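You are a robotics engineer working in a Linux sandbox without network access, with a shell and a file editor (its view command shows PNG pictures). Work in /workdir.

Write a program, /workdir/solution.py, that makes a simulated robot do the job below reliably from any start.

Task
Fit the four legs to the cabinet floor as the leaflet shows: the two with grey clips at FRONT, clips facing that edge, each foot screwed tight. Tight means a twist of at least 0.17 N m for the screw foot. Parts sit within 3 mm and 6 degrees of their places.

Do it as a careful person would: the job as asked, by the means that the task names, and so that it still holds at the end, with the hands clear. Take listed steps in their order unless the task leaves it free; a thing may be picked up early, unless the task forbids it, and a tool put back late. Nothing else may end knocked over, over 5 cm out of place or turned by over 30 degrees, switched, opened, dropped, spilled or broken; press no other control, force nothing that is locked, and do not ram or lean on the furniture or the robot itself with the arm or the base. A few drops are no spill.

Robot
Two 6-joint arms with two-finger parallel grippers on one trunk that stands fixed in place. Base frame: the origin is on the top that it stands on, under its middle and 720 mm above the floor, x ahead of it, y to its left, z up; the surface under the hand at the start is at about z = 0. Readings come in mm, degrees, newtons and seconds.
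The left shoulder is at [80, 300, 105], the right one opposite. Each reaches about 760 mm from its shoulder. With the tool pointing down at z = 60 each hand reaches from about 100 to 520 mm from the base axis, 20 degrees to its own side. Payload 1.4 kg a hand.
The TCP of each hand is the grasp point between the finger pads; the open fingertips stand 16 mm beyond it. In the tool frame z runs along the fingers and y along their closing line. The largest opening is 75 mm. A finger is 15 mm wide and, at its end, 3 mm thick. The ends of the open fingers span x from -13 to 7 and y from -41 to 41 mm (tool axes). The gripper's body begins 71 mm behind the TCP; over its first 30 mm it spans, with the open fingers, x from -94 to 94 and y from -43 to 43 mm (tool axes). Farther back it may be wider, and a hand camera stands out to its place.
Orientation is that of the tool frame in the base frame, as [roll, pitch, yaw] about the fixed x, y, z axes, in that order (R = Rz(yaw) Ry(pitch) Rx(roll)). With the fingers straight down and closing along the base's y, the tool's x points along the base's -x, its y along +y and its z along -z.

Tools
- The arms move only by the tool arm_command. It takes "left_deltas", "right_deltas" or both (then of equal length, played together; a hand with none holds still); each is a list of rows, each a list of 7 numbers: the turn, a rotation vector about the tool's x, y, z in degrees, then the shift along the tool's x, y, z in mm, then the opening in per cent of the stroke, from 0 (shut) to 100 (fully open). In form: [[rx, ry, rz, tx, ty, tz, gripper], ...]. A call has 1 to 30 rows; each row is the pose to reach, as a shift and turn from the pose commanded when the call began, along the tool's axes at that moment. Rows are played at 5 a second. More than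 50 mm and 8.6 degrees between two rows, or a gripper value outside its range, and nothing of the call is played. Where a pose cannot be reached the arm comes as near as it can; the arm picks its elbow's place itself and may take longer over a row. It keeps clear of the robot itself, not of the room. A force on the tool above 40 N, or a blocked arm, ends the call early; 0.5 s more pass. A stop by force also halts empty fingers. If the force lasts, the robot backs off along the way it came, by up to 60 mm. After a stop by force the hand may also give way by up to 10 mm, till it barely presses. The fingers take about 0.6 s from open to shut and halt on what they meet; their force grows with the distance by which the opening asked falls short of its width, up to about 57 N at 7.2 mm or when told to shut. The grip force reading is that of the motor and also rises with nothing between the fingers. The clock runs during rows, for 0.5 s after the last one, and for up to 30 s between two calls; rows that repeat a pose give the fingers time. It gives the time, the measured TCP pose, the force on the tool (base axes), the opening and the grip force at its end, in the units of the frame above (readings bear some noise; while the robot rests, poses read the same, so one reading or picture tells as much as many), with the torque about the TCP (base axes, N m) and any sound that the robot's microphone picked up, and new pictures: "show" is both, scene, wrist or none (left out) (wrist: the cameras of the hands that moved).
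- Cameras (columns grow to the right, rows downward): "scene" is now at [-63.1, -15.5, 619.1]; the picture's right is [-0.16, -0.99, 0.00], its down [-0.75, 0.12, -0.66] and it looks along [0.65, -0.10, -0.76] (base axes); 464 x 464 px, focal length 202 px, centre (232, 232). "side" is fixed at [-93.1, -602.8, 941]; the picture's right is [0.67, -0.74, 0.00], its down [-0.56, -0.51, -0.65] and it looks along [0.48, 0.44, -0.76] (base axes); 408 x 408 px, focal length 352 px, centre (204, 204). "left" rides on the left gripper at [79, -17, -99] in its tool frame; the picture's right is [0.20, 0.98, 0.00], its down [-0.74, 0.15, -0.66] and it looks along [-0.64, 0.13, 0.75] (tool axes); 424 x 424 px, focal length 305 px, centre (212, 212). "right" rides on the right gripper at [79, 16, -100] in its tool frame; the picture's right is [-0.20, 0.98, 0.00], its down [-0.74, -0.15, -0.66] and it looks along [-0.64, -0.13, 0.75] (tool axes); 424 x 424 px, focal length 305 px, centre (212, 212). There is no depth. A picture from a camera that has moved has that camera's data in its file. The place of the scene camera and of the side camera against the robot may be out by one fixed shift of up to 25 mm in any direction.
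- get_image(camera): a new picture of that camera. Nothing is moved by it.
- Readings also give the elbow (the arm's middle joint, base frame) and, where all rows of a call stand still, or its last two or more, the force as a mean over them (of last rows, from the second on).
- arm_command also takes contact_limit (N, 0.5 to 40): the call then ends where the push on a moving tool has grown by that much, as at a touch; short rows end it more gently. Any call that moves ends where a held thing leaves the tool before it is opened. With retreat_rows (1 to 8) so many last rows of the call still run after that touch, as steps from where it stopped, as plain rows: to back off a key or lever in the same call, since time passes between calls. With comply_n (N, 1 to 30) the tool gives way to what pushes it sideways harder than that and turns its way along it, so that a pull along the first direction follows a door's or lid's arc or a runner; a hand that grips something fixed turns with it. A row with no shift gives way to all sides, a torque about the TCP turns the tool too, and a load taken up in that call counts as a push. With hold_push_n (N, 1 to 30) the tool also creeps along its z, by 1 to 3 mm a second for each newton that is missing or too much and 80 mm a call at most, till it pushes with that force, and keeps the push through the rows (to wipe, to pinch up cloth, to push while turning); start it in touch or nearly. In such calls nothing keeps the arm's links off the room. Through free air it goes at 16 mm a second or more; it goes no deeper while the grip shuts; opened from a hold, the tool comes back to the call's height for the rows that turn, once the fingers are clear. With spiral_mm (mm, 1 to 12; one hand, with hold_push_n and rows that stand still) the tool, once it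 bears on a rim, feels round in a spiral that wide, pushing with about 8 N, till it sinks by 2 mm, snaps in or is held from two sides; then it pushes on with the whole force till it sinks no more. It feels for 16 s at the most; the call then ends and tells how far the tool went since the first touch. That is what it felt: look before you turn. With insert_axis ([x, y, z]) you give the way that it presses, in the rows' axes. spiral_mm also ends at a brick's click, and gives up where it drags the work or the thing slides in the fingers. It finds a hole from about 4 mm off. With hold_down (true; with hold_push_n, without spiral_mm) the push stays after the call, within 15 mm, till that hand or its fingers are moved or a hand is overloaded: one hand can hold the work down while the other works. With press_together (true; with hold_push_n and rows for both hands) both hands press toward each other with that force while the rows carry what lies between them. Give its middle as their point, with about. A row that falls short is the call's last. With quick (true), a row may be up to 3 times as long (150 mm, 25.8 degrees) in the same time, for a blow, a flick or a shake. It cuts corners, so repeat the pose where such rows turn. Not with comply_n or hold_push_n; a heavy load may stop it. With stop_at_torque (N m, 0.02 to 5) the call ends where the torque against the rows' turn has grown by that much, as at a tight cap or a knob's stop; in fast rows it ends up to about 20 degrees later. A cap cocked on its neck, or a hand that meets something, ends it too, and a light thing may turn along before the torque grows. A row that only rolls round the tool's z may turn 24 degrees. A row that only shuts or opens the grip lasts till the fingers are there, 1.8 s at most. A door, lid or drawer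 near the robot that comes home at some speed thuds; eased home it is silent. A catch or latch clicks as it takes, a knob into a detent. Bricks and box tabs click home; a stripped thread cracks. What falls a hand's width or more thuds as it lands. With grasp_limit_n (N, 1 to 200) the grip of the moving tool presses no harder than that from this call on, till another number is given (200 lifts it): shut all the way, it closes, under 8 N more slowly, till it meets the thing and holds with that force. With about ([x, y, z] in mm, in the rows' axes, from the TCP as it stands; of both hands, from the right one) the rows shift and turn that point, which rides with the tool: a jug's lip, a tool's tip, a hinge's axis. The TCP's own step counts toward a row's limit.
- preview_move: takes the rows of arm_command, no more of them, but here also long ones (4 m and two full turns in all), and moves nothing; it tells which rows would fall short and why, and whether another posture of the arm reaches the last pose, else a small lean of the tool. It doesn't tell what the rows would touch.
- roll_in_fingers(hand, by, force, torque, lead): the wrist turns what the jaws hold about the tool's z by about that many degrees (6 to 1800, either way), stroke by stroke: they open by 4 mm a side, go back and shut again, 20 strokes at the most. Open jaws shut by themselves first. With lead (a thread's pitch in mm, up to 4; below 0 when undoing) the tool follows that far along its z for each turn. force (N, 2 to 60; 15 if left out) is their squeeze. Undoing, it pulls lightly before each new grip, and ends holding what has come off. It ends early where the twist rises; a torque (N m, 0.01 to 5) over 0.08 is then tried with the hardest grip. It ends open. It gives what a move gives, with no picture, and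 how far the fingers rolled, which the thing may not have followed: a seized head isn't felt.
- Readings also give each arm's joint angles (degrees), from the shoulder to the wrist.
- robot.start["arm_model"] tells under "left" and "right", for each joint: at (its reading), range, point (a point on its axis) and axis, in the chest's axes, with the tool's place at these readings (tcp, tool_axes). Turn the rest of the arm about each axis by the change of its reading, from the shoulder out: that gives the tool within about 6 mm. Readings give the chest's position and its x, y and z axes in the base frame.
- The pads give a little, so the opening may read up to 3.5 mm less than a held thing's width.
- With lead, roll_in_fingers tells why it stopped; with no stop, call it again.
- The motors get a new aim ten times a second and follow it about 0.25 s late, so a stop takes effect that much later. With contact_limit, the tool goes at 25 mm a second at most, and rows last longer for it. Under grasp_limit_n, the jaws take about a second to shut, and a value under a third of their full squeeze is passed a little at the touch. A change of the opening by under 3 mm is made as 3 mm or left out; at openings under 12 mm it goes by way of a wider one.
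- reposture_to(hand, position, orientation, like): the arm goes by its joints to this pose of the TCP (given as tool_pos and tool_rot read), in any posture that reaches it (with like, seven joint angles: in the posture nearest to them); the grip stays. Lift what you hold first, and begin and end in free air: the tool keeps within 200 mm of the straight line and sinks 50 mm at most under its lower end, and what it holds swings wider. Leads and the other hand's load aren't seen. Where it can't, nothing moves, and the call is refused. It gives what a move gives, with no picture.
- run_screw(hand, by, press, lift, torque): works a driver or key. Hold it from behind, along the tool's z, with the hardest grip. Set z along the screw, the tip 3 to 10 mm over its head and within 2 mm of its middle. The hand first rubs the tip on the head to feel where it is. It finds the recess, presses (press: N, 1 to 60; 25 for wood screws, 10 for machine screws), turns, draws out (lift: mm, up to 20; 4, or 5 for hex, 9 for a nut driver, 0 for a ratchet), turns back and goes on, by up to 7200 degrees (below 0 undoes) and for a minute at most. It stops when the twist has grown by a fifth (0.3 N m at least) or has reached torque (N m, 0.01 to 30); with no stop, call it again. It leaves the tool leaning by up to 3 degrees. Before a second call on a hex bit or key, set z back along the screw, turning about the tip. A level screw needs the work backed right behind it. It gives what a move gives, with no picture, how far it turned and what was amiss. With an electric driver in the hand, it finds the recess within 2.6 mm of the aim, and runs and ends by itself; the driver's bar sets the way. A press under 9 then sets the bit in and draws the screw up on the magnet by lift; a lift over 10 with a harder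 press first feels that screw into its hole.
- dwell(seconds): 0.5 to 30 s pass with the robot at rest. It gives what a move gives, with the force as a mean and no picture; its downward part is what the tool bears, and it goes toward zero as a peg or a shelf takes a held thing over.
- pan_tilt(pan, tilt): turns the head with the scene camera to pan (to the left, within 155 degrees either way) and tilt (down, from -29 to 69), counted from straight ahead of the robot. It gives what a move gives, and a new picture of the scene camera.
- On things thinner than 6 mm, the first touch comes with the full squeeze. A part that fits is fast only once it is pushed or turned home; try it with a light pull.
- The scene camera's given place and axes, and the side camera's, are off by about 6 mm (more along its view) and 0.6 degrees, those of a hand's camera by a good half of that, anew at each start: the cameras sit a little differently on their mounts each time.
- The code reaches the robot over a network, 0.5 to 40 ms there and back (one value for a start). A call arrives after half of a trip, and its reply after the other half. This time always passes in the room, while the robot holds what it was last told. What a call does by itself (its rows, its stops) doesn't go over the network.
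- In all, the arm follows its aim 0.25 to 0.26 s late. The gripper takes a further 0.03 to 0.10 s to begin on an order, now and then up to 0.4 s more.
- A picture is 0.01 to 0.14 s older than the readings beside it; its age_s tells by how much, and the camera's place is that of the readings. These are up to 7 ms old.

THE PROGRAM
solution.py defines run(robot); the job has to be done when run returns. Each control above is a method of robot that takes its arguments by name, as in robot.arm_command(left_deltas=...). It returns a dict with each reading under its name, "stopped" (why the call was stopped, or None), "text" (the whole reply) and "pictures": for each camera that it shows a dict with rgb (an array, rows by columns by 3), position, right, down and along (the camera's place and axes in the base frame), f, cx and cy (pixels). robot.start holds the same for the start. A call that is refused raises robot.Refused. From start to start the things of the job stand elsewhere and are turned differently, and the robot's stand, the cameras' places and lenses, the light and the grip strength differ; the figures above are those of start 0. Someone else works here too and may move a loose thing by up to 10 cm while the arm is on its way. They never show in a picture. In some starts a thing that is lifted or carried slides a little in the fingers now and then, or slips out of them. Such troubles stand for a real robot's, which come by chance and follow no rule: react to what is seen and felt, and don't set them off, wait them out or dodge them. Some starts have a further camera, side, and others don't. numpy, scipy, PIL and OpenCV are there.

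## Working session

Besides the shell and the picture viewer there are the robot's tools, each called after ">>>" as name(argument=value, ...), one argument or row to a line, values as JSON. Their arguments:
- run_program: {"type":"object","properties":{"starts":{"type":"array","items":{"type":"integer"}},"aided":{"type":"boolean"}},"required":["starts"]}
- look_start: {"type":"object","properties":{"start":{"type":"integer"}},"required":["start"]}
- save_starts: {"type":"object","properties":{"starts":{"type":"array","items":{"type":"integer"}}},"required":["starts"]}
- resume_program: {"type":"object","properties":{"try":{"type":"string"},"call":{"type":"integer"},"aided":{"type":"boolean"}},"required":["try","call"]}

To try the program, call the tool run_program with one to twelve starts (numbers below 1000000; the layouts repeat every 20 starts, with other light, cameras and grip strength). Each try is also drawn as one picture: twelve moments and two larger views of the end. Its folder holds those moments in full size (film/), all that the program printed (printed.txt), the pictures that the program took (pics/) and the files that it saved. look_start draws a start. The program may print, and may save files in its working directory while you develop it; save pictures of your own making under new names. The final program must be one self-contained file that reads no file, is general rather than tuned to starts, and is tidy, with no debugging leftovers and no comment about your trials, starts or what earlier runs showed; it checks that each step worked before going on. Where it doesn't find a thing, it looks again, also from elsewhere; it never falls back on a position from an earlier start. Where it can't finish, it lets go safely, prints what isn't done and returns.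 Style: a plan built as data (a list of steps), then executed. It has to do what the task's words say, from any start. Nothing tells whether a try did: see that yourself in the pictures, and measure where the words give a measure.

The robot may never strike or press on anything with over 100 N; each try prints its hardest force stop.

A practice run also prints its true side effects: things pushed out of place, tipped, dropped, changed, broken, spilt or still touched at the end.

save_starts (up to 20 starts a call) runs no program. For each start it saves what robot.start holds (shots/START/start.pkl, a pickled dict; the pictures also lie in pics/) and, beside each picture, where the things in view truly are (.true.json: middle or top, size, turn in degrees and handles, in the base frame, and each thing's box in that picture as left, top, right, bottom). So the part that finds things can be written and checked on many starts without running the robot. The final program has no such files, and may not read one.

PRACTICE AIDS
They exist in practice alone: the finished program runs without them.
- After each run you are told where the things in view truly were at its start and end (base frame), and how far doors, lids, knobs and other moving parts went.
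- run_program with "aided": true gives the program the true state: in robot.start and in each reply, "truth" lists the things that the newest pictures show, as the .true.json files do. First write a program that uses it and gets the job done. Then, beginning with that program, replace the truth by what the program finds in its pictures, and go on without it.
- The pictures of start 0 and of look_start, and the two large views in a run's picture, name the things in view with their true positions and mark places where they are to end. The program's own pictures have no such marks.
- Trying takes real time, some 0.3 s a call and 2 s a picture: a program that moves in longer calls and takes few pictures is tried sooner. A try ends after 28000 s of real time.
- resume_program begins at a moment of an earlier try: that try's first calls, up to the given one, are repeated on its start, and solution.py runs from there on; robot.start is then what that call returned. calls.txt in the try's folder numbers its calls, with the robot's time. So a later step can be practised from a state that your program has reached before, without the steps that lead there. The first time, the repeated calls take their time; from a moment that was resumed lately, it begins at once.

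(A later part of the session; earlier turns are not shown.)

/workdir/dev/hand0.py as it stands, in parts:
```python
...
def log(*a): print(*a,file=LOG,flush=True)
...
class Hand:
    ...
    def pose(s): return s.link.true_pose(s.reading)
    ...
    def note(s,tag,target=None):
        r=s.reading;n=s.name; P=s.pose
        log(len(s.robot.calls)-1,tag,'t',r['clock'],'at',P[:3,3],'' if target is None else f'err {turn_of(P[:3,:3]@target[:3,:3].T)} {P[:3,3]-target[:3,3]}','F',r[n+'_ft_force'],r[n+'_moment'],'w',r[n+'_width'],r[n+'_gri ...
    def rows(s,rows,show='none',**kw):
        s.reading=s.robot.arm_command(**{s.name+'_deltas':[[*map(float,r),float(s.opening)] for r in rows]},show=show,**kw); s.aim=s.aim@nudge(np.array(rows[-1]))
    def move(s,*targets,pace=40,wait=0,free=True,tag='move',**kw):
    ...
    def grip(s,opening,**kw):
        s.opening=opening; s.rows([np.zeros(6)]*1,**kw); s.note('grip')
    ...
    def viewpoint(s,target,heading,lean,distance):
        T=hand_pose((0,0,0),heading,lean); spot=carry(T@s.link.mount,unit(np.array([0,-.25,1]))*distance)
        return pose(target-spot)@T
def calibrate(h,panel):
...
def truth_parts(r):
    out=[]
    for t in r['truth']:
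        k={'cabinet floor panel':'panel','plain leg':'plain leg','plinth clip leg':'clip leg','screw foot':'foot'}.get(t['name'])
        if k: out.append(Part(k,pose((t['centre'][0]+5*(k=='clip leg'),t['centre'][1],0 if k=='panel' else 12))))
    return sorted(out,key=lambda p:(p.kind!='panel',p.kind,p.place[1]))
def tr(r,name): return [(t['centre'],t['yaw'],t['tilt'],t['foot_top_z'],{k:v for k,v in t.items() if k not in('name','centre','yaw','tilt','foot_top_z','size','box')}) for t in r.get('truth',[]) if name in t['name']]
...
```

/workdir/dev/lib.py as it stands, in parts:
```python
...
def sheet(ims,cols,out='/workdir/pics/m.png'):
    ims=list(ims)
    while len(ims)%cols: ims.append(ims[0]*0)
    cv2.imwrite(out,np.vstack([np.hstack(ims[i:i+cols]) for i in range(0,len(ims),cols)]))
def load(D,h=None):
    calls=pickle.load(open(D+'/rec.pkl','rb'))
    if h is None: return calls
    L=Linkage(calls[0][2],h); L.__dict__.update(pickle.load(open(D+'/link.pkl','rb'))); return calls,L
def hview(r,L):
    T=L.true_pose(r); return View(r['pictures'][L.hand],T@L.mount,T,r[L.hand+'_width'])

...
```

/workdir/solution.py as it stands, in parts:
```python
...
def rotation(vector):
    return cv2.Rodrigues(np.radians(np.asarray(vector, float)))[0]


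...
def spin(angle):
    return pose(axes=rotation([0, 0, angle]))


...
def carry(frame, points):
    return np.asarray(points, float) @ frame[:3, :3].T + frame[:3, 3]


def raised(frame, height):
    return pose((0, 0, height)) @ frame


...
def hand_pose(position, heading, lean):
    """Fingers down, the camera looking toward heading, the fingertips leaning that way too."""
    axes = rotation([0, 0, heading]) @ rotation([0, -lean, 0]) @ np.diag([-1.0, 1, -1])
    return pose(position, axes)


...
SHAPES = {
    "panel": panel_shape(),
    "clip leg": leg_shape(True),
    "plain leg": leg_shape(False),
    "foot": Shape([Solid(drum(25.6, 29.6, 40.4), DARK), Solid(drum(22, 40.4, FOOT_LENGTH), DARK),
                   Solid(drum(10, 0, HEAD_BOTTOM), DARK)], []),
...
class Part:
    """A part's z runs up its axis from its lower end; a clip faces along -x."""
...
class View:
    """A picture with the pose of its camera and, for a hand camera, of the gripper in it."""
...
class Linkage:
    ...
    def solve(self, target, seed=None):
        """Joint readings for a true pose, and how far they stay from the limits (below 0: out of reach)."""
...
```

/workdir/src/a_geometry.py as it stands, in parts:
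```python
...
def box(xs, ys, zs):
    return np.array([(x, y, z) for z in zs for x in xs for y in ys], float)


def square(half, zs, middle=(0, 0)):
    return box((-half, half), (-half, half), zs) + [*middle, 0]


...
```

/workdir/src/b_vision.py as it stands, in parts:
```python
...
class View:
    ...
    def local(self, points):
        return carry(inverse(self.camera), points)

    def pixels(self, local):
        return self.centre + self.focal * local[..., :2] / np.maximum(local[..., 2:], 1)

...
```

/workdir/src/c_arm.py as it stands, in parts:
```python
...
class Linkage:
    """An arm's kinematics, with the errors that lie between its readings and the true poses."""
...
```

>>> run_program(
  starts=[2,3,4,5,6,7,8,9],
  aided=true,
)

```text
start 2: the program ran to its end; ended at 173 s after 125 calls; force stops 0; side effects: none; picture: runs/011_start2/film.png
truly, at the start (base frame, mm): plinth clip leg middle [345.0, 108.0, 57.0], turned -90.0 degrees; plinth clip leg middle [265.0, -257.0, 57.0], turned -90.0 degrees; plain leg middle [425.0, 108.0, 57.0], turned -90.0 degrees; plain leg middle [385.0, -257.0, 57.0], turned -90.0 degrees; screw foot middle [420.0, 186.0, 33.0], turned -90.0 degrees; screw foot middle [400.0, -330.0, 33.0], turned -90.0 degrees; screw foot middle [389.0, 255.0, 33.0], turned -90.0 degrees; screw foot middle [260.0, -330.0, 33.0], turned -90.0 degrees; leg leaflet middle [586.0, -453.0, 133.0], turned -89.0 degrees; cabinet floor panel middle [325.0, -75.0, 32.0], turned -90.0 degrees; leg kit board middle [325.0, -40.0, 13.0], turned -90.0 degrees; vice jaw middle [414.0, 640.0, 93.0], slid to -2.0 (shut -2.0, open 55.0); worktop end piece middle [720.0, 450.0, 194.0], turned 0.0 degrees; vice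 handle middle [293.0, 640.0, 57.0], turned to 0.0 degrees (shut 0.0, open 4900.0); orange t-shirt middle [77.0, -597.0, 44.0], its own corners (two of the hem, then the upper outer ends) [[-17.0, -605.0, 3.0], [87.0, -579.0, 2.0], [-4.0, -726.0, 12.0], [8.0, -538.0, 1.0]], the middle of its top edge [187.0, -629.0, 5.0], 12% lying open
truly, at the end (base frame, mm): plinth clip leg middle [246.0, 15.0, 78.0], turned -90.0 degrees; plinth clip leg middle [246.0, -165.0, 78.0], turned -90.0 degrees; plain leg middle [400.0, 15.0, 78.0], turned -90.0 degrees; plain leg middle [400.0, -164.0, 78.0], turned -90.0 degrees; screw foot middle [400.0, 15.0, 136.0], turned -90.0 degrees; screw foot middle [400.0, -164.0, 136.0], turned -90.0 degrees; screw foot middle [250.0, 15.0, 136.0], turned -90.0 degrees; screw foot middle [250.0, -165.0, 136.0], turned -90.0 degrees; cabinet floor panel middle [325.0, -75.0, 32.0], turned -90.0 degrees; leg kit board middle [325.0, -40.0, 13.0], turned -90.0 degrees; leg leaflet middle [586.0, -453.0, 133.0], turned -89.0 degrees; vice handle middle [293.0, 640.0, 57.0], turned to 0.0 degrees (shut 0.0, open 4900.0); vice jaw middle [414.0, 640.0, 93.0], slid to -2.0 (shut -2.0, open 55.0); orange t-shirt middle [77.0, -597.0, 44.0], its own corners (two of the hem, then the upper outer ends) [[-17.0, -605.0, 3.0], [87.0, -579.0, 2.0], [-4.0, -726.0, 12.0], [8.0, -538.0, 1.0]], the middle of its top edge [187.0, -629.0, 5.0], 12% lying open; worktop end piece middle [720.0, 450.0, 194.0], turned 0.0 degrees
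truly, parts that move: vice jaw slides from -2 (shut) to 55 (open) mm: -2 at the start, -2 to -2 on the way, -2 at the end; vice handle turns from 0 (shut) to 4900 (open) degrees: 0 at the start, 0 to 0 on the way, 0 at the end

start 3: the program ran to its end; ended at 174 s after 125 calls; force stops 0; side effects: none; picture: runs/011_start3/film.png
truly, at the start (base frame, mm): plinth clip leg middle [345.0, 108.0, 57.0], turned -90.0 degrees; plinth clip leg middle [265.0, -257.0, 57.0], turned -90.0 degrees; plain leg middle [425.0, 108.0, 57.0], turned -90.0 degrees; plain leg middle [385.0, -257.0, 57.0], turned -90.0 degrees; screw foot middle [420.0, 186.0, 33.0], turned -90.0 degrees; screw foot middle [400.0, -330.0, 33.0], turned -90.0 degrees; screw foot middle [389.0, 255.0, 33.0], turned -90.0 degrees; screw foot middle [260.0, -330.0, 33.0], turned -90.0 degrees; leg leaflet middle [599.0, -436.0, 133.0], turned -93.0 degrees; cabinet floor panel middle [325.0, -75.0, 32.0], turned -90.0 degrees; leg kit board middle [325.0, -40.0, 13.0], turned -90.0 degrees; vice jaw middle [414.0, 640.0, 93.0], slid to -2.0 (shut -2.0, open 55.0); worktop end piece middle [720.0, 450.0, 194.0], turned 0.0 degrees; orange t-shirt middle [77.0, -597.0, 44.0], its own corners (two of the hem, then the upper outer ends) [[-17.0, -605.0, 3.0], [87.0, -579.0, 2.0], [-4.0, -726.0, 12.0], [8.0, -538.0, 1.0]], the middle of its top edge [187.0, -629.0, 5.0], 12% lying open
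truly, at the end (base frame, mm): plinth clip leg middle [246.0, 15.0, 78.0], turned -90.0 degrees; plinth clip leg middle [246.0, -165.0, 78.0], turned -90.0 degrees; plain leg middle [400.0, 15.0, 78.0], turned -91.0 degrees; plain leg middle [400.0, -165.0, 78.0], turned -90.0 degrees; screw foot middle [400.0, 15.0, 136.0], turned -90.0 degrees; screw foot middle [400.0, -165.0, 136.0], turned -90.0 degrees; screw foot middle [251.0, 15.0, 136.0], turned -90.0 degrees; screw foot middle [251.0, -165.0, 136.0], turned -90.0 degrees; cabinet floor panel middle [325.0, -75.0, 32.0], turned -90.0 degrees; leg kit board middle [325.0, -40.0, 13.0], turned -90.0 degrees; leg leaflet middle [599.0, -436.0, 133.0], turned -93.0 degrees; vice jaw middle [414.0, 640.0, 93.0], slid to -2.0 (shut -2.0, open 55.0); orange t-shirt middle [77.0, -597.0, 44.0], its own corners (two of the hem, then the upper outer ends) [[-17.0, -605.0, 3.0], [87.0, -579.0, 2.0], [-4.0, -726.0, 12.0], [8.0, -538.0, 1.0]], the middle of its top edge [187.0, -629.0, 5.0], 12% lying open; worktop end piece middle [720.0, 450.0, 194.0], turned 0.0 degrees
truly, parts that move: vice jaw slides from -2 (shut) to 55 (open) mm: -2 at the start, -2 to -2 on the way, -2 at the end; vice handle turns from 0 (shut) to 4900 (open) degrees: 0 at the start, 0 to 0 on the way, 0 at the end

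start 4: the program ran to its end; ended at 172 s after 125 calls; force stops 0; side effects: none; picture: runs/011_start4/film.png
truly, at the start (base frame, mm): plinth clip leg middle [345.0, 108.0, 57.0], turned -90.0 degrees; plinth clip leg middle [265.0, -257.0, 57.0], turned -90.0 degrees; plain leg middle [425.0, 108.0, 57.0], turned -90.0 degrees; plain leg middle [385.0, -257.0, 57.0], turned -90.0 degrees; screw foot middle [420.0, 186.0, 33.0], turned -90.0 degrees; screw foot middle [400.0, -330.0, 33.0], turned -90.0 degrees; screw foot middle [389.0, 255.0, 33.0], turned -90.0 degrees; screw foot middle [260.0, -330.0, 33.0], turned -90.0 degrees; leg leaflet middle [587.0, -455.0, 133.0], turned -93.0 degrees; cabinet floor panel middle [325.0, -75.0, 32.0], turned -90.0 degrees; leg kit board middle [325.0, -40.0, 13.0], turned -90.0 degrees; vice jaw middle [414.0, 640.0, 93.0], slid to -2.0 (shut -2.0, open 55.0); worktop end piece middle [720.0, 450.0, 194.0], turned 0.0 degrees; vice handle middle [293.0, 640.0, 57.0], turned to 0.0 degrees (shut 0.0, open 4900.0); orange t-shirt middle [77.0, -597.0, 44.0], its own corners (two of the hem, then the upper outer ends) [[-17.0, -605.0, 3.0], [87.0, -579.0, 2.0], [-4.0, -726.0, 12.0], [8.0, -538.0, 1.0]], the middle of its top edge [187.0, -629.0, 5.0], 12% lying open
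truly, at the end (base frame, mm): plinth clip leg middle [245.0, 15.0, 78.0], turned -90.0 degrees; plinth clip leg middle [246.0, -166.0, 78.0], turned -90.0 degrees; plain leg middle [400.0, 15.0, 78.0], turned -90.0 degrees; plain leg middle [401.0, -165.0, 78.0], turned -90.0 degrees; screw foot middle [400.0, 15.0, 136.0], turned -90.0 degrees; screw foot middle [401.0, -165.0, 136.0], turned -90.0 degrees; screw foot middle [250.0, 15.0, 136.0], turned -90.0 degrees; screw foot middle [251.0, -166.0, 136.0], turned -90.0 degrees; cabinet floor panel middle [325.0, -75.0, 32.0], turned -90.0 degrees; leg kit board middle [325.0, -40.0, 13.0], turned -90.0 degrees; leg leaflet middle [587.0, -455.0, 133.0], turned -93.0 degrees; vice handle middle [293.0, 640.0, 57.0], turned to 0.0 degrees (shut 0.0, open 4900.0); vice jaw middle [414.0, 640.0, 93.0], slid to -2.0 (shut -2.0, open 55.0); orange t-shirt middle [77.0, -597.0, 44.0], its own corners (two of the hem, then the upper outer ends) [[-17.0, -605.0, 3.0], [87.0, -579.0, 2.0], [-4.0, -726.0, 12.0], [8.0, -538.0, 1.0]], the middle of its top edge [187.0, -629.0, 5.0], 12% lying open; worktop end piece middle [720.0, 450.0, 194.0], turned 0.0 degrees
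truly, parts that move: vice jaw slides from -2 (shut) to 55 (open) mm: -2 at the start, -2 to -2 on the way, -2 at the end; vice handle turns from 0 (shut) to 4900 (open) degrees: 0 at the start, 0 to 0 on the way, 0 at the end

start 5: the program ran to its end; ended at 168 s after 122 calls; force stops 0; side effects: none; picture: runs/011_start5/film.png
truly, at the start (base frame, mm): plinth clip leg middle [345.0, 108.0, 57.0], turned -90.0 degrees; plinth clip leg middle [265.0, -257.0, 57.0], turned -90.0 degrees; plain leg middle [425.0, 108.0, 57.0], turned -90.0 degrees; plain leg middle [385.0, -257.0, 57.0], turned -90.0 degrees; screw foot middle [420.0, 186.0, 33.0], turned -90.0 degrees; screw foot middle [400.0, -330.0, 33.0], turned -90.0 degrees; screw foot middle [389.0, 255.0, 33.0], turned -90.0 degrees; screw foot middle [260.0, -330.0, 33.0], turned -90.0 degrees; leg leaflet middle [597.0, -438.0, 133.0], turned -93.0 degrees; cabinet floor panel middle [325.0, -75.0, 32.0], turned -90.0 degrees; leg kit board middle [325.0, -40.0, 13.0], turned -90.0 degrees; vice jaw middle [414.0, 640.0, 93.0], slid to -2.0 (shut -2.0, open 55.0); worktop end piece middle [720.0, 450.0, 194.0], turned 0.0 degrees; vice handle middle [293.0, 640.0, 57.0], turned to 0.0 degrees (shut 0.0, open 4900.0); orange t-shirt middle [77.0, -597.0, 44.0], its own corners (two of the hem, then the upper outer ends) [[-17.0, -605.0, 3.0], [87.0, -579.0, 2.0], [-4.0, -726.0, 12.0], [8.0, -538.0, 1.0]], the middle of its top edge [187.0, -629.0, 5.0], 12% lying open
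truly, at the end (base frame, mm): plinth clip leg middle [246.0, 15.0, 78.0], turned -90.0 degrees; plinth clip leg middle [246.0, -166.0, 78.0], turned -90.0 degrees; plain leg middle [400.0, 15.0, 78.0], turned -90.0 degrees; plain leg middle [391.0, -205.0, 52.0], turned -78.0 degrees; screw foot middle [400.0, 15.0, 136.0], turned -90.0 degrees; screw foot middle [406.0, -57.0, 50.0], turned 69.0 degrees; screw foot middle [250.0, 15.0, 136.0], turned -90.0 degrees; screw foot middle [251.0, -166.0, 136.0], turned -90.0 degrees; cabinet floor panel middle [325.0, -75.0, 32.0], turned -90.0 degrees; leg kit board middle [325.0, -40.0, 13.0], turned -90.0 degrees; leg leaflet middle [597.0, -438.0, 133.0], turned -93.0 degrees; vice handle middle [293.0, 640.0, 57.0], turned to 0.0 degrees (shut 0.0, open 4900.0); vice jaw middle [414.0, 640.0, 93.0], slid to -2.0 (shut -2.0, open 55.0); orange t-shirt middle [77.0, -597.0, 44.0], its own corners (two of the hem, then the upper outer ends) [[-17.0, -605.0, 3.0], [87.0, -579.0, 2.0], [-4.0, -726.0, 12.0], [8.0, -538.0, 1.0]], the middle of its top edge [187.0, -629.0, 5.0], 12% lying open; worktop end piece middle [720.0, 450.0, 194.0], turned 0.0 degrees
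truly, parts that move: vice jaw slides from -2 (shut) to 55 (open) mm: -2 at the start, -2 to -2 on the way, -2 at the end; vice handle turns from 0 (shut) to 4900 (open) degrees: 0 at the start, 0 to 0 on the way, 0 at the end

start 6: the program ran to its end; ended at 168 s after 125 calls; force stops 0; side effects: none; picture: runs/011_start6/film.png
truly, at the start (base frame, mm): plinth clip leg middle [345.0, 108.0, 57.0], turned -90.0 degrees; plinth clip leg middle [265.0, -257.0, 57.0], turned -90.0 degrees; plain leg middle [425.0, 108.0, 57.0], turned -90.0 degrees; plain leg middle [385.0, -257.0, 57.0], turned -90.0 degrees; screw foot middle [420.0, 186.0, 33.0], turned -90.0 degrees; screw foot middle [400.0, -330.0, 33.0], turned -90.0 degrees; screw foot middle [389.0, 255.0, 33.0], turned -90.0 degrees; screw foot middle [260.0, -330.0, 33.0], turned -90.0 degrees; leg leaflet middle [594.0, -456.0, 133.0], turned -92.0 degrees; cabinet floor panel middle [325.0, -75.0, 32.0], turned -90.0 degrees; leg kit board middle [325.0, -40.0, 13.0], turned -90.0 degrees; vice jaw middle [414.0, 640.0, 93.0], slid to -2.0 (shut -2.0, open 55.0); worktop end piece middle [720.0, 450.0, 194.0], turned 0.0 degrees; vice handle middle [293.0, 640.0, 57.0], turned to 0.0 degrees (shut 0.0, open 4900.0); orange t-shirt middle [77.0, -597.0, 44.0], its own corners (two of the hem, then the upper outer ends) [[-17.0, -605.0, 3.0], [87.0, -579.0, 2.0], [-4.0, -726.0, 12.0], [8.0, -538.0, 1.0]], the middle of its top edge [187.0, -629.0, 5.0], 12% lying open
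truly, at the end (base frame, mm): plinth clip leg middle [245.0, 15.0, 78.0], turned -90.0 degrees; plinth clip leg middle [246.0, -166.0, 78.0], turned -90.0 degrees; plain leg middle [400.0, 15.0, 78.0], turned -90.0 degrees; plain leg middle [400.0, -165.0, 78.0], turned -91.0 degrees; screw foot middle [400.0, 15.0, 136.0], turned -89.0 degrees; screw foot middle [400.0, -165.0, 136.0], turned -89.0 degrees; screw foot middle [250.0, 15.0, 136.0], turned -90.0 degrees; screw foot middle [251.0, -166.0, 136.0], turned -90.0 degrees; cabinet floor panel middle [325.0, -75.0, 32.0], turned -90.0 degrees; leg kit board middle [325.0, -40.0, 13.0], turned -90.0 degrees; leg leaflet middle [594.0, -456.0, 133.0], turned -92.0 degrees; vice handle middle [293.0, 640.0, 57.0], turned to 0.0 degrees (shut 0.0, open 4900.0); vice jaw middle [414.0, 640.0, 93.0], slid to -2.0 (shut -2.0, open 55.0); orange t-shirt middle [77.0, -597.0, 44.0], its own corners (two of the hem, then the upper outer ends) [[-17.0, -605.0, 3.0], [87.0, -579.0, 2.0], [-4.0, -726.0, 12.0], [8.0, -538.0, 1.0]], the middle of its top edge [187.0, -629.0, 5.0], 12% lying open; worktop end piece middle [720.0, 450.0, 194.0], turned 0.0 degrees
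truly, parts that move: vice jaw slides from -2 (shut) to 55 (open) mm: -2 at the start, -2 to -2 on the way, -2 at the end; vice handle turns from 0 (shut) to 4900 (open) degrees: 0 at the start, 0 to 0 on the way, 0 at the end

start 7: the program ran to its end; ended at 170 s after 125 calls; force stops 0; side effects: none; picture: runs/011_start7/film.png
truly, at the start (base frame, mm): plinth clip leg middle [345.0, 108.0, 57.0], turned -90.0 degrees; plinth clip leg middle [265.0, -257.0, 57.0], turned -90.0 degrees; plain leg middle [425.0, 108.0, 57.0], turned -90.0 degrees; plain leg middle [385.0, -257.0, 57.0], turned -90.0 degrees; screw foot middle [420.0, 186.0, 33.0], turned -90.0 degrees; screw foot middle [400.0, -330.0, 33.0], turned -90.0 degrees; screw foot middle [389.0, 255.0, 33.0], turned -90.0 degrees; screw foot middle [260.0, -330.0, 33.0], turned -90.0 degrees; leg leaflet middle [596.0, -444.0, 133.0], turned -90.0 degrees; cabinet floor panel middle [325.0, -75.0, 32.0], turned -90.0 degrees; leg kit board middle [325.0, -40.0, 13.0], turned -90.0 degrees; vice jaw middle [414.0, 640.0, 93.0], slid to -2.0 (shut -2.0, open 55.0); worktop end piece middle [720.0, 450.0, 194.0], turned 0.0 degrees; vice handle middle [293.0, 640.0, 57.0], turned to 0.0 degrees (shut 0.0, open 4900.0); orange t-shirt middle [77.0, -597.0, 44.0], its own corners (two of the hem, then the upper outer ends) [[-17.0, -605.0, 3.0], [87.0, -579.0, 2.0], [-4.0, -726.0, 12.0], [8.0, -538.0, 1.0]], the middle of its top edge [187.0, -629.0, 5.0], 12% lying open
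truly, at the end (base frame, mm): plinth clip leg middle [246.0, 15.0, 78.0], turned -90.0 degrees; plinth clip leg middle [246.0, -166.0, 78.0], turned -90.0 degrees; plain leg middle [401.0, 15.0, 78.0], turned -90.0 degrees; plain leg middle [400.0, -165.0, 78.0], turned -90.0 degrees; screw foot middle [401.0, 15.0, 136.0], turned -90.0 degrees; screw foot middle [400.0, -165.0, 136.0], turned -90.0 degrees; screw foot middle [251.0, 15.0, 136.0], turned -90.0 degrees; screw foot middle [251.0, -166.0, 136.0], turned -90.0 degrees; cabinet floor panel middle [325.0, -75.0, 32.0], turned -90.0 degrees; leg kit board middle [325.0, -40.0, 13.0], turned -90.0 degrees; leg leaflet middle [596.0, -444.0, 133.0], turned -90.0 degrees; vice handle middle [293.0, 640.0, 57.0], turned to 0.0 degrees (shut 0.0, open 4900.0); vice jaw middle [414.0, 640.0, 93.0], slid to -2.0 (shut -2.0, open 55.0); orange t-shirt middle [77.0, -597.0, 44.0], its own corners (two of the hem, then the upper outer ends) [[-17.0, -605.0, 3.0], [87.0, -579.0, 2.0], [-4.0, -726.0, 12.0], [8.0, -538.0, 1.0]], the middle of its top edge [187.0, -629.0, 5.0], 12% lying open; worktop end piece middle [720.0, 450.0, 194.0], turned 0.0 degrees
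truly, parts that move: vice jaw slides from -2 (shut) to 55 (open) mm: -2 at the start, -2 to -2 on the way, -2 at the end; vice handle turns from 0 (shut) to 4900 (open) degrees: 0 at the start, 0 to 0 on the way, 0 at the end

start 8: the program ran to its end; ended at 169 s after 125 calls; force stops 0; side effects: none; picture: runs/011_start8/film.png
truly, at the start (base frame, mm): plinth clip leg middle [345.0, 108.0, 57.0], turned -90.0 degrees; plinth clip leg middle [265.0, -257.0, 57.0], turned -90.0 degrees; plain leg middle [425.0, 108.0, 57.0], turned -90.0 degrees; plain leg middle [385.0, -257.0, 57.0], turned -90.0 degrees; screw foot middle [420.0, 186.0, 33.0], turned -90.0 degrees; screw foot middle [400.0, -330.0, 33.0], turned -90.0 degrees; screw foot middle [389.0, 255.0, 33.0], turned -90.0 degrees; screw foot middle [260.0, -330.0, 33.0], turned -90.0 degrees; leg leaflet middle [597.0, -451.0, 133.0], turned -87.0 degrees; cabinet floor panel middle [325.0, -75.0, 32.0], turned -90.0 degrees; leg kit board middle [325.0, -40.0, 13.0], turned -90.0 degrees; vice jaw middle [414.0, 640.0, 93.0], slid to -2.0 (shut -2.0, open 55.0); worktop end piece middle [720.0, 450.0, 194.0], turned 0.0 degrees; vice handle middle [293.0, 640.0, 57.0], turned to 0.0 degrees (shut 0.0, open 4900.0); orange t-shirt middle [77.0, -597.0, 44.0], its own corners (two of the hem, then the upper outer ends) [[-17.0, -605.0, 3.0], [87.0, -579.0, 2.0], [-4.0, -726.0, 12.0], [8.0, -538.0, 1.0]], the middle of its top edge [187.0, -629.0, 5.0], 12% lying open
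truly, at the end (base frame, mm): plinth clip leg middle [246.0, 15.0, 78.0], turned -89.0 degrees; plinth clip leg middle [246.0, -165.0, 78.0], turned -90.0 degrees; plain leg middle [401.0, 15.0, 78.0], turned -90.0 degrees; plain leg middle [400.0, -165.0, 78.0], turned -90.0 degrees; screw foot middle [401.0, 15.0, 136.0], turned -90.0 degrees; screw foot middle [400.0, -165.0, 136.0], turned -89.0 degrees; screw foot middle [251.0, 15.0, 136.0], turned -90.0 degrees; screw foot middle [251.0, -165.0, 136.0], turned -89.0 degrees; cabinet floor panel middle [325.0, -75.0, 32.0], turned -90.0 degrees; leg kit board middle [325.0, -40.0, 13.0], turned -90.0 degrees; leg leaflet middle [597.0, -451.0, 133.0], turned -87.0 degrees; vice handle middle [293.0, 640.0, 57.0], turned to 0.0 degrees (shut 0.0, open 4900.0); vice jaw middle [414.0, 640.0, 93.0], slid to -2.0 (shut -2.0, open 55.0); orange t-shirt middle [77.0, -597.0, 44.0], its own corners (two of the hem, then the upper outer ends) [[-17.0, -605.0, 3.0], [87.0, -579.0, 2.0], [-4.0, -726.0, 12.0], [8.0, -538.0, 1.0]], the middle of its top edge [187.0, -629.0, 5.0], 12% lying open; worktop end piece middle [720.0, 450.0, 194.0], turned 0.0 degrees
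truly, parts that move: vice jaw slides from -2 (shut) to 55 (open) mm: -2 at the start, -2 to -2 on the way, -2 at the end; vice handle turns from 0 (shut) to 4900 (open) degrees: 0 at the start, 0 to 0 on the way, 0 at the end

start 9: the program ran to its end; ended at 165 s after 122 calls; force stops 0; side effects: none; picture: runs/011_start9/film.png
truly, at the start (base frame, mm): plinth clip leg middle [345.0, 108.0, 57.0], turned -90.0 degrees; plinth clip leg middle [265.0, -257.0, 57.0], turned -90.0 degrees; plain leg middle [425.0, 108.0, 57.0], turned -90.0 degrees; plain leg middle [385.0, -257.0, 57.0], turned -90.0 degrees; screw foot middle [420.0, 186.0, 33.0], turned -90.0 degrees; screw foot middle [400.0, -330.0, 33.0], turned -90.0 degrees; screw foot middle [389.0, 255.0, 33.0], turned -90.0 degrees; screw foot middle [260.0, -330.0, 33.0], turned -90.0 degrees; leg leaflet middle [593.0, -454.0, 133.0], turned -89.0 degrees; cabinet floor panel middle [325.0, -75.0, 32.0], turned -90.0 degrees; leg kit board middle [325.0, -40.0, 13.0], turned -90.0 degrees; vice jaw middle [414.0, 640.0, 93.0], slid to -2.0 (shut -2.0, open 55.0); worktop end piece middle [720.0, 450.0, 194.0], turned 0.0 degrees; vice handle middle [293.0, 640.0, 57.0], turned to 0.0 degrees (shut 0.0, open 4900.0); orange t-shirt middle [77.0, -597.0, 44.0], its own corners (two of the hem, then the upper outer ends) [[-17.0, -605.0, 3.0], [87.0, -579.0, 2.0], [-4.0, -726.0, 12.0], [8.0, -538.0, 1.0]], the middle of its top edge [187.0, -629.0, 5.0], 12% lying open
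truly, at the end (base frame, mm): plinth clip leg middle [246.0, 15.0, 78.0], turned -90.0 degrees; plinth clip leg middle [246.0, -165.0, 78.0], turned -90.0 degrees; plain leg middle [401.0, 15.0, 78.0], turned -90.0 degrees; plain leg middle [400.0, -165.0, 78.0], turned -90.0 degrees; screw foot middle [401.0, 15.0, 136.0], turned -90.0 degrees; screw foot middle [400.0, -165.0, 136.0], turned -89.0 degrees; screw foot middle [324.0, 106.0, 33.0], turned -100.0 degrees; screw foot middle [251.0, -165.0, 136.0], turned -89.0 degrees; cabinet floor panel middle [325.0, -75.0, 32.0], turned -90.0 degrees; leg kit board middle [325.0, -40.0, 13.0], turned -90.0 degrees; leg leaflet middle [593.0, -454.0, 133.0], turned -89.0 degrees; vice handle middle [293.0, 640.0, 57.0], turned to 0.0 degrees (shut 0.0, open 4900.0); vice jaw middle [414.0, 640.0, 93.0], slid to -2.0 (shut -2.0, open 55.0); orange t-shirt middle [77.0, -597.0, 44.0], its own corners (two of the hem, then the upper outer ends) [[-17.0, -605.0, 3.0], [87.0, -579.0, 2.0], [-4.0, -726.0, 12.0], [8.0, -538.0, 1.0]], the middle of its top edge [187.0, -629.0, 5.0], 12% lying open; worktop end piece middle [720.0, 450.0, 194.0], turned 0.0 degrees
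truly, parts that move: vice jaw slides from -2 (shut) to 55 (open) mm: -2 at the start, -2 to -2 on the way, -2 at the end; vice handle turns from 0 (shut) to 4900 (open) degrees: 0 at the start, 0 to 0 on the way, 0 at the end
```

```bash
cd /workdir; for d in runs/011_*; do echo $d; grep -E "EVENT|stopped" $d/log.txt | cut -c1-260; done
```

```text
runs/011_start2
runs/011_start3
runs/011_start4
runs/011_start5
62 carry t 90.6 at [ 400.35 -163.42  137.34] err [ 0.42 -0.22  0.2 ] [-0.22  1.38  1.58] F [-1.8, -1.0, -0.8] [-0.01, -0.01, 0.04] w 0.0 37.7 stopped in row 4 (right hand): the held thing left the tool; the commanded pose is now the measured one stopped in row
EVENT carry plain leg expected [ 399.88 -163.42  109.58] ([390.0, -205.0, 52.0], -80.0, 50) w 0.0 stopped in row 4 (right hand): the held thing left the tool; the commanded pose is now the measured one stopped in row 4 (right hand): the held thing left the too
EVENT lost [([400.0, 15.0, 78.0], -90.0, 0), ([390.0, -205.0, 52.0], -80.0, 50)]
runs/011_start6
runs/011_start7
runs/011_start8
runs/011_start9
104 carry t 141.8 at [260.95  38.38 168.11] err [-0.28 -0.29 -0.13] [13.18 23.16  0.47] F [-0.9, 0.9, -0.7] [-0.02, 0.02, 0.02] w 0.0 37.7 stopped in row 7 (left hand): the held thing left the tool; the commanded pose is now the measured one heard: thud | stop
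EVENT carry foot expected [263.24  38.1  156.99] ([401.0, 15.0, 136.0], -90.0, 0) w 0.0 stopped in row 7 (left hand): the held thing left the tool; the commanded pose is now the measured one heard: thud | stopped in row 7 (left hand): the held thing left the t
EVENT lost [([401.0, 15.0, 136.0], -90.0, 0), ([400.0, -165.0, 136.0], -89.0, 0), ([324.0, 106.0, 33.0], -100.0, 49), ([260.0, -330.0, 33.0], -90.0, 0)]
```

```bash
cd /workdir && ls runs | tr '\n' ' ' && nproc && cat >> dev/lib.py <<'E'

def load2(D):
    calls=load(D); Ls={}
    for h in('left','right'):
        L=Linkage(calls[0][2],h); L.__dict__.update(pickle.load(open(f'{D}/link{h}.pkl','rb'))); Ls[h]=L
    return calls,Ls
def views_of(calls,Ls):
    return [(i,h,hview(r,Ls[h])) for i,(n,kw,r) in enumerate(calls) for h in Ls if h in r.get('pictures',{}) and 'left_tool_rot' in r]
E
cat > dev/t3.py <<'E'
from lib import *
calls,Ls=load2('/workdir/runs/011_start3')
vs=views_of(calls,Ls); print([(i,h[0]) for i,h,v in vs])
ims=[]
for i,h,v in [x for x in vs if x[0] in(1,2,4,7,8,10)]:
    im=(255*(v.rgb[:,:,::-1]/255.)**.8).astype(np.uint8).copy(); cv2.putText(im,str(i),(5,20),0,.7,(0,0,255),2); ims.append(im)
sheet(ims,3)
E
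cd dev && python t3.py
```

```text
002_start0 003_start0 003_start1 003_start10 003_start3 004_start0 005_start0 006_start0 007_start0 008_start0 009_start1 009_start10 009_start2 009_start3 009_start4 009_start5 009_start6 009_start7 009_start8 009_start9 010_start1 011_start2 011_start3 011_start4 011_start5 011_start6 011_start7 011_start8 011_start9 2
[(0, 'l'), (0, 'r'), (1, 'l'), (2, 'l'), (3, 'l'), (4, 'l'), (5, 'l'), (7, 'r'), (8, 'r'), (9, 'r'), (10, 'r'), (11, 'r'), (15, 'l'), (19, 'l'), (20, 'l'), (23, 'l'), (29, 'r'), (33, 'r'), (34, 'r'), (37, 'r'), (43, 'l'), (47, 'l'), (48, 'l'), (51, 'l'), (57, 'r'), (61, 'r'), (62, 'r'), (65, 'r'), (71, 'l'), (75, 'l'), (76, 'l'), (79, 'l'), (85, 'r'), (89, 'r'), (90, 'r'), (93, 'r'), (99, 'l'), (103, 'l'), (104, 'l'), (107, 'l'), (113, 'r'), (117, 'r'), (118, 'r'), (121, 'r')]
```

View /workdir/pics/m.png

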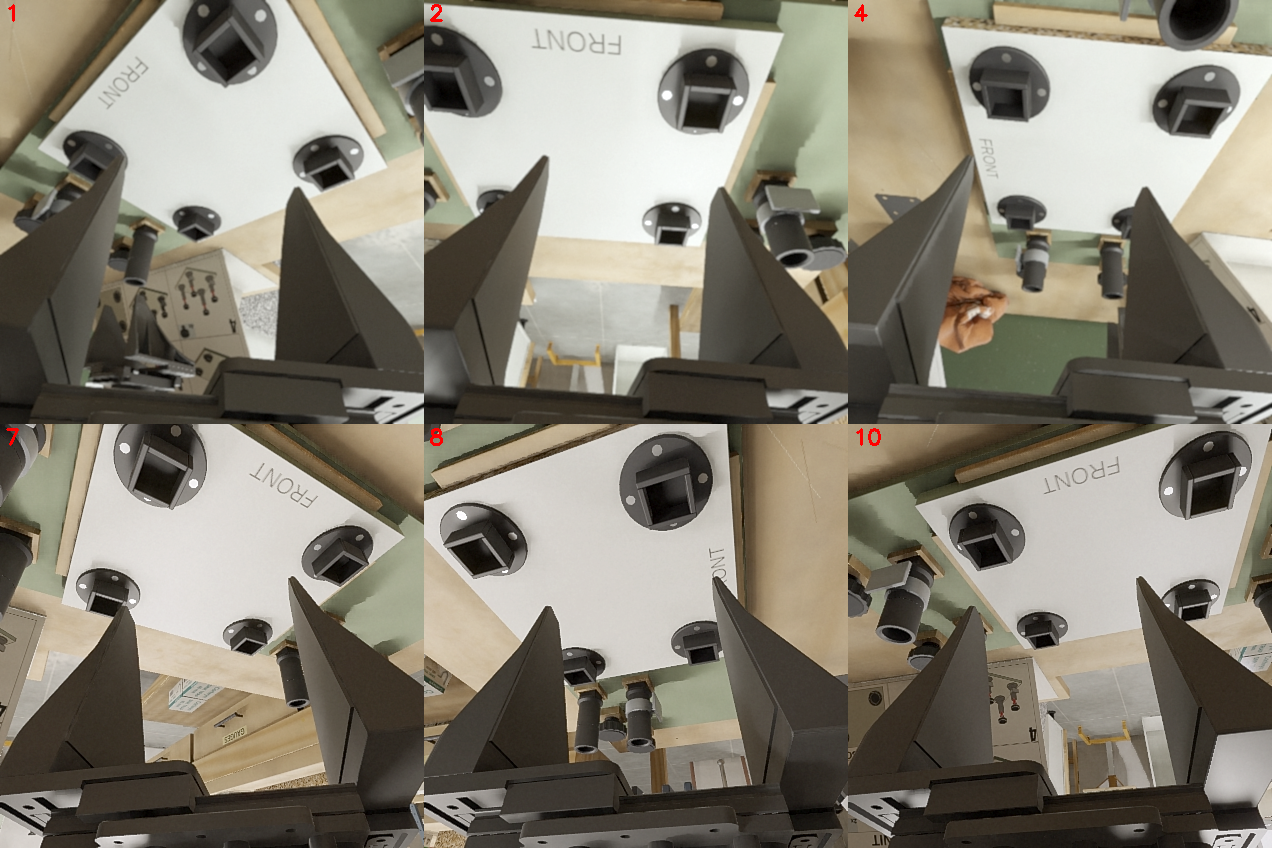

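```bash
cd /workdir && cat >> dev/lib.py <<'E'

def boxes_on(v,boxes,crop=None,k=2,gamma=.75):
    im=(255*(v.rgb[:,:,::-1]/255.)**gamma).astype(np.uint8); x0,y0,x1,y1=crop or (0,0,*v.size)
    im=cv2.resize(im[y0:y1,x0:x1],None,fx=k,fy=k,interpolation=cv2.INTER_CUBIC)
    for c in boxes:
        for a in range(8):
            for b in (a^1,a^2,a^4):
                if b<a: continue
                p=c[a]+np.linspace(0,1,12)[:,None]*(c[b]-c[a]); l=v.local(p); p=v.pixels(l[l[:,2]>20])
                if len(p)>1: cv2.polylines(im,[((p+.5-[x0,y0])*k*16-8).astype(np.int32)],False,(0,0,255) if a&4 and b&4 else (255,255,0),1,cv2.LINE_AA,4)
    return im
E
cat > dev/t3.py <<'E'
from lib import *
calls,Ls=load2('/workdir/runs/011_start3')
vs={i:v for i,h,v in views_of(calls,Ls)}
B=[box((192.5,457.5),(-360,280),(0,12))]
for s in(-1,1): B+=[box(325+s*np.array([122,132]),(-155,5),(12,22)),box((245,405),-75+s*np.array([134,144]),(12,22))]
B+=[square(19,(12,26),c) for c in((350,108),(270,-257),(425,108),(385,-257))]+[square(17,(12,25),c) for c in((420,186),(389,255),(400,-330),(260,-330))]
sheet([boxes_on(vs[i],B,(0,0,424,212),1.65) for i in(2,7,19,33,75,89)],2)
E
cd dev && python t3.py
```

```text
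(no output)
```

View /workdir/pics/m.png

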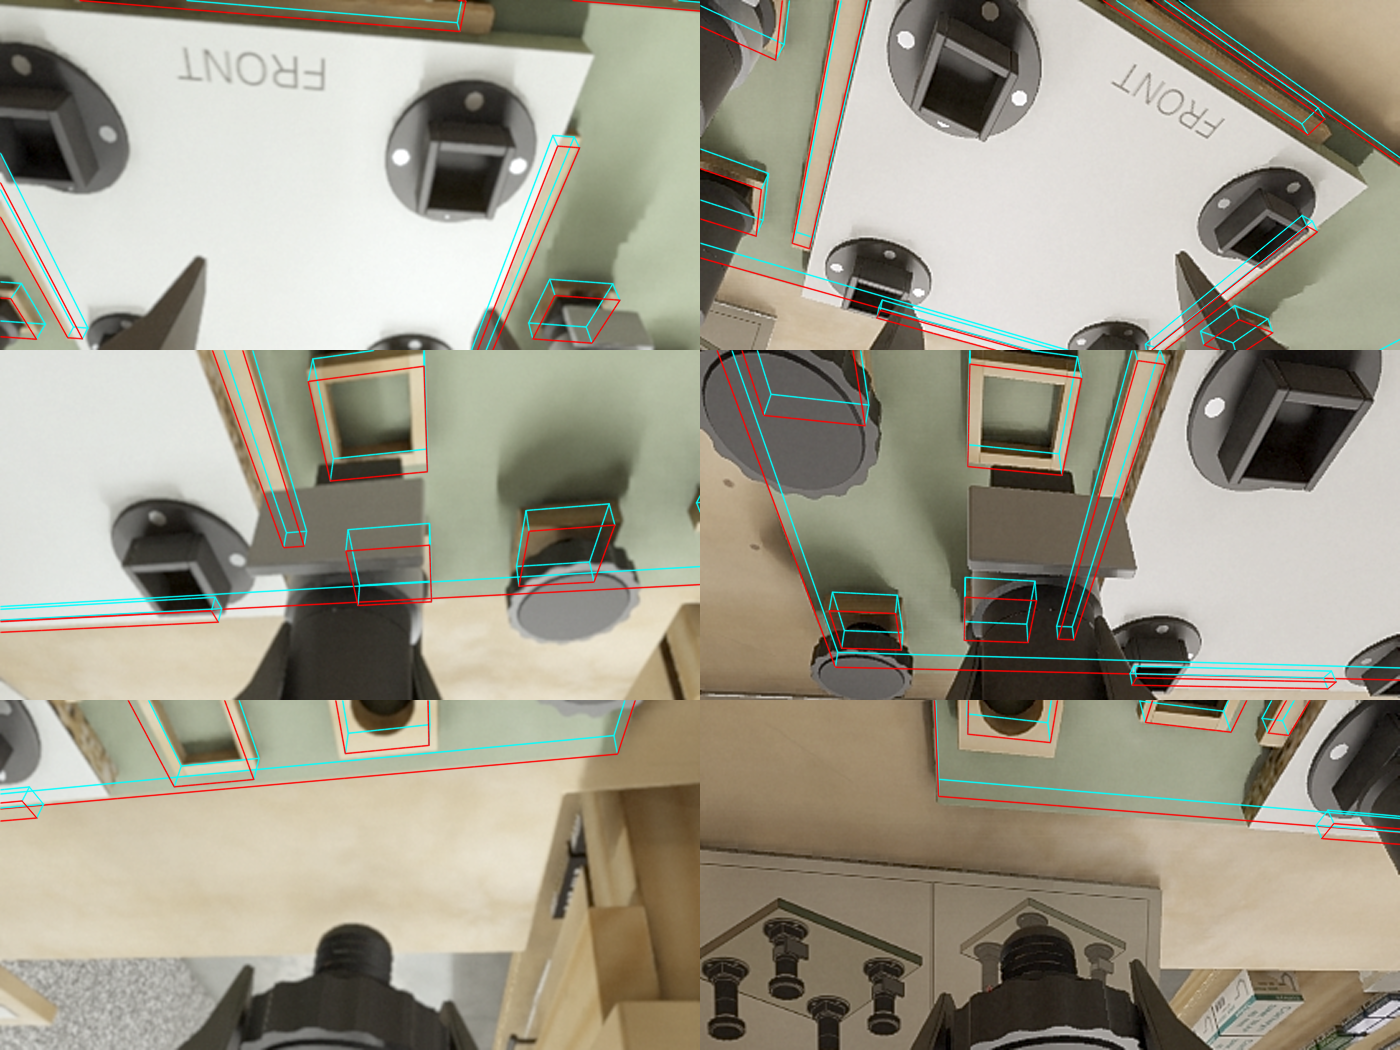

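```bash
cd /workdir && cat > dev/ex8.py <<'E'
def go(robot):
    parts=truth_parts(robot.start); panel=parts[0]
    hands={n:Hand(robot,n) for n in('left','right')}
    def use(n):
        h=hands[n]; h.reading={**[c[2] for c in robot.calls if 'left_tool_rot' in c[2]][-1],'pictures':{}}; return h
    for n,s in(('left',1),('right',-1)):
        h=use(n); calibrate(h,panel); h.move(hand_pose((300,300*s,230),0,30))
        pickle.dump(h.link.__dict__,open(f'link{n}.pkl','wb'))
    h=use('right'); h.move(hand_pose((290,-160,140),30,8))
    l=use('left'); l.move(hand_pose((290,130,290),-80,42),wait=1)
    for hd in(-60,-30,0,45,90,130):
        h=use('right'); h.move(hand_pose((290,-160,140),hd,8),wait=1)
        l=use('left'); l.rows([np.zeros(6)],show='wrist'); l.note('SIDE')
    l.move(hand_pose((300,300,230),0,30))
    h=use('right'); h.move(hand_pose((260,-300,160),0,20))
    foot=Part('foot',pose((260,-330,12))); G=hand_pose((0,0,34),0,25)@pose((3,0,1)); T=foot.pose@G
    h.move(raised(T,50),wait=1); h.move(T,pace=25,wait=1); h.move(T,wait=1); h.grip(0); h.move(raised(T,40),raised(T,110))
    spot=np.array([150,-130.]); radial=62
    P=pose((*spot,0))@spin(radial-90)@pose(axes=rotation([0,56,0])); P=pose((0,0,0))@P
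    c=np.vstack([s.corners for s in SHAPES['foot'].solids]); P=raised(P,2-carry(P,c)[:,2].min()); mid=carry(P,[0,0,34]); P=pose((*(spot-mid[:2]),0))@P
    T=P@G; log('room',h.link.solve(T)[1],T)
    h.move(hand_pose((170,-200,160),0,10)); h.move(raised(T,60),wait=1,show='wrist'); h.move(raised(T,12),wait=1); h.move(T,pace=5,wait=1,show='wrist'); log(tr(h.reading,'foot'))
    h.grip(100); h.move(T@pose((0,0,-50)),show='wrist',wait=3); log(tr(h.reading,'foot'))
    for hd,lean in((62,10),(10,0),(-30,-20)):
        V=h.viewpoint(np.r_[spot,15],hd,lean,220); log('room',h.link.solve(V)[1],V[:3,3])
        if h.link.solve(V)[1]>3: h.move(raised(h.pose,20),V,show='wrist',wait=1); log(tr(h.reading,'foot'))
E
cat src/[a-c]_*.py dev/hand0.py dev/ex8.py > solution.py; cat > dev/t3.py <<'E'
from lib import *
st=pickle.load(open('/workdir/shots/0/start.pkl','rb'))
L=Linkage(st,'left'); print(L.solve(hand_pose((290,130,290),-80,42)))
L=Linkage(st,'right'); print([L.solve(hand_pose((290,-160,140),hd,8))[1] for hd in(-60,-30,0,45,90,130)])
print(L.points,L.tool); print(L.solve(hand_pose((150,-130,28),-28,-31)))
v=View(st['pictures']['scene'])
for p in((208,370),(186,370),(48,375),(135,385),(105,345),(280,345),(350,320),(350,345)):
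    d=v.camera[:3,:3]@np.r_[(np.array(p)-v.centre)/v.focal,1]; print(p,v.camera[:3,3]-d*v.camera[2,3]/d[2])
E
cd dev; python t3.py
```

```text
(array([ 23.17,  -5.65,  75.23,  84.19,  55.94, -48.67]), np.float64(3.8074881817136514))
[np.float64(8.56795496210728), np.float64(12.491245009448946), np.float64(15.245460108342428), np.float64(16.079877015396875), np.float64(12.790037309576817), np.float64(7.530744750932612)]
[[  59.9 -300.    64. ]
 [  79.9 -299.9  104.9]
 [ 190.9 -299.4  344.4]
 [ 441.8 -298.4  371.2]
 [ 481.  -298.2  297. ]
 [ 441.3 -298.3  261.9]] [[  -1.     0.    -0.   396.8]
 [   0.     1.     0.  -297.9]
 [   0.     0.    -1.   131. ]
 [   0.     0.     0.     1. ]]
(array([ 29.38,   6.03, 133.96,  57.96,  64.29,  53.25]), np.float64(30.04473440109043))
(208, 370) [16.62 32.28  0.  ]
(186, 370) [25.41 87.51  0.  ]
(48, 375) [ 69.3  429.43   0.  ]
(135, 385) [ 14.23 210.91   0.  ]
(105, 345) [117.31 304.84   0.  ]
(280, 345) [  42.34 -166.14    0.  ]
(350, 320) [  72.98 -389.61    0.  ]
(350, 345) [  12.35 -354.53    0.  ]
```

>>> run_program(
  starts=[0],
  aided=true,
)

```text
start 0: the program ran to its end; ended at 80 s after 42 calls; force stops 2, the hardest at 55 N; side effects: none; picture: runs/012_start0/film.png
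truly, at the start (base frame, mm): plinth clip leg middle [345.0, 108.0, 57.0], turned -90.0 degrees; plinth clip leg middle [265.0, -257.0, 57.0], turned -90.0 degrees; plain leg middle [425.0, 108.0, 57.0], turned -90.0 degrees; plain leg middle [385.0, -257.0, 57.0], turned -90.0 degrees; screw foot middle [420.0, 186.0, 33.0], turned -90.0 degrees; screw foot middle [400.0, -330.0, 33.0], turned -90.0 degrees; screw foot middle [389.0, 255.0, 33.0], turned -90.0 degrees; screw foot middle [260.0, -330.0, 33.0], turned -90.0 degrees; leg leaflet middle [589.0, -454.0, 133.0], turned -87.0 degrees; cabinet floor panel middle [325.0, -75.0, 32.0], turned -90.0 degrees; leg kit board middle [325.0, -40.0, 13.0], turned -90.0 degrees; vice jaw middle [414.0, 640.0, 93.0], slid to -2.0 (shut -2.0, open 55.0); worktop end piece middle [720.0, 450.0, 194.0], turned 0.0 degrees; vice handle middle [293.0, 640.0, 57.0], turned to 0.0 degrees (shut 0.0, open 4900.0); orange t-shirt middle [77.0, -597.0, 44.0], its own corners (two of the hem, then the upper outer ends) [[-17.0, -605.0, 3.0], [87.0, -579.0, 2.0], [-4.0, -726.0, 12.0], [8.0, -538.0, 1.0]], the middle of its top edge [187.0, -629.0, 5.0], 12% lying open
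truly, at the end (base frame, mm): plinth clip leg middle [345.0, 108.0, 57.0], turned -90.0 degrees; plinth clip leg middle [265.0, -257.0, 57.0], turned -90.0 degrees; plain leg middle [425.0, 108.0, 57.0], turned -90.0 degrees; plain leg middle [385.0, -257.0, 57.0], turned -90.0 degrees; screw foot middle [420.0, 186.0, 33.0], turned -90.0 degrees; screw foot middle [400.0, -330.0, 33.0], turned -90.0 degrees; screw foot middle [389.0, 255.0, 33.0], turned -90.0 degrees; screw foot middle [92.0, -93.0, 19.0], turned -116.0 degrees; cabinet floor panel middle [325.0, -75.0, 32.0], turned -90.0 degrees; leg kit board middle [325.0, -40.0, 13.0], turned -90.0 degrees; vice handle middle [293.0, 640.0, 57.0], turned to 0.0 degrees (shut 0.0, open 4900.0); vice jaw middle [414.0, 640.0, 93.0], slid to -2.0 (shut -2.0, open 55.0); worktop end piece middle [720.0, 450.0, 194.0], turned 0.0 degrees
truly, parts that move: vice jaw slides from -2 (shut) to 55 (open) mm: -2 at the start, -2 to -2 on the way, -2 at the end; vice handle turns from 0 (shut) to 4900 (open) degrees: 0 at the start, 0 to 0 on the way, 0 at the end
```

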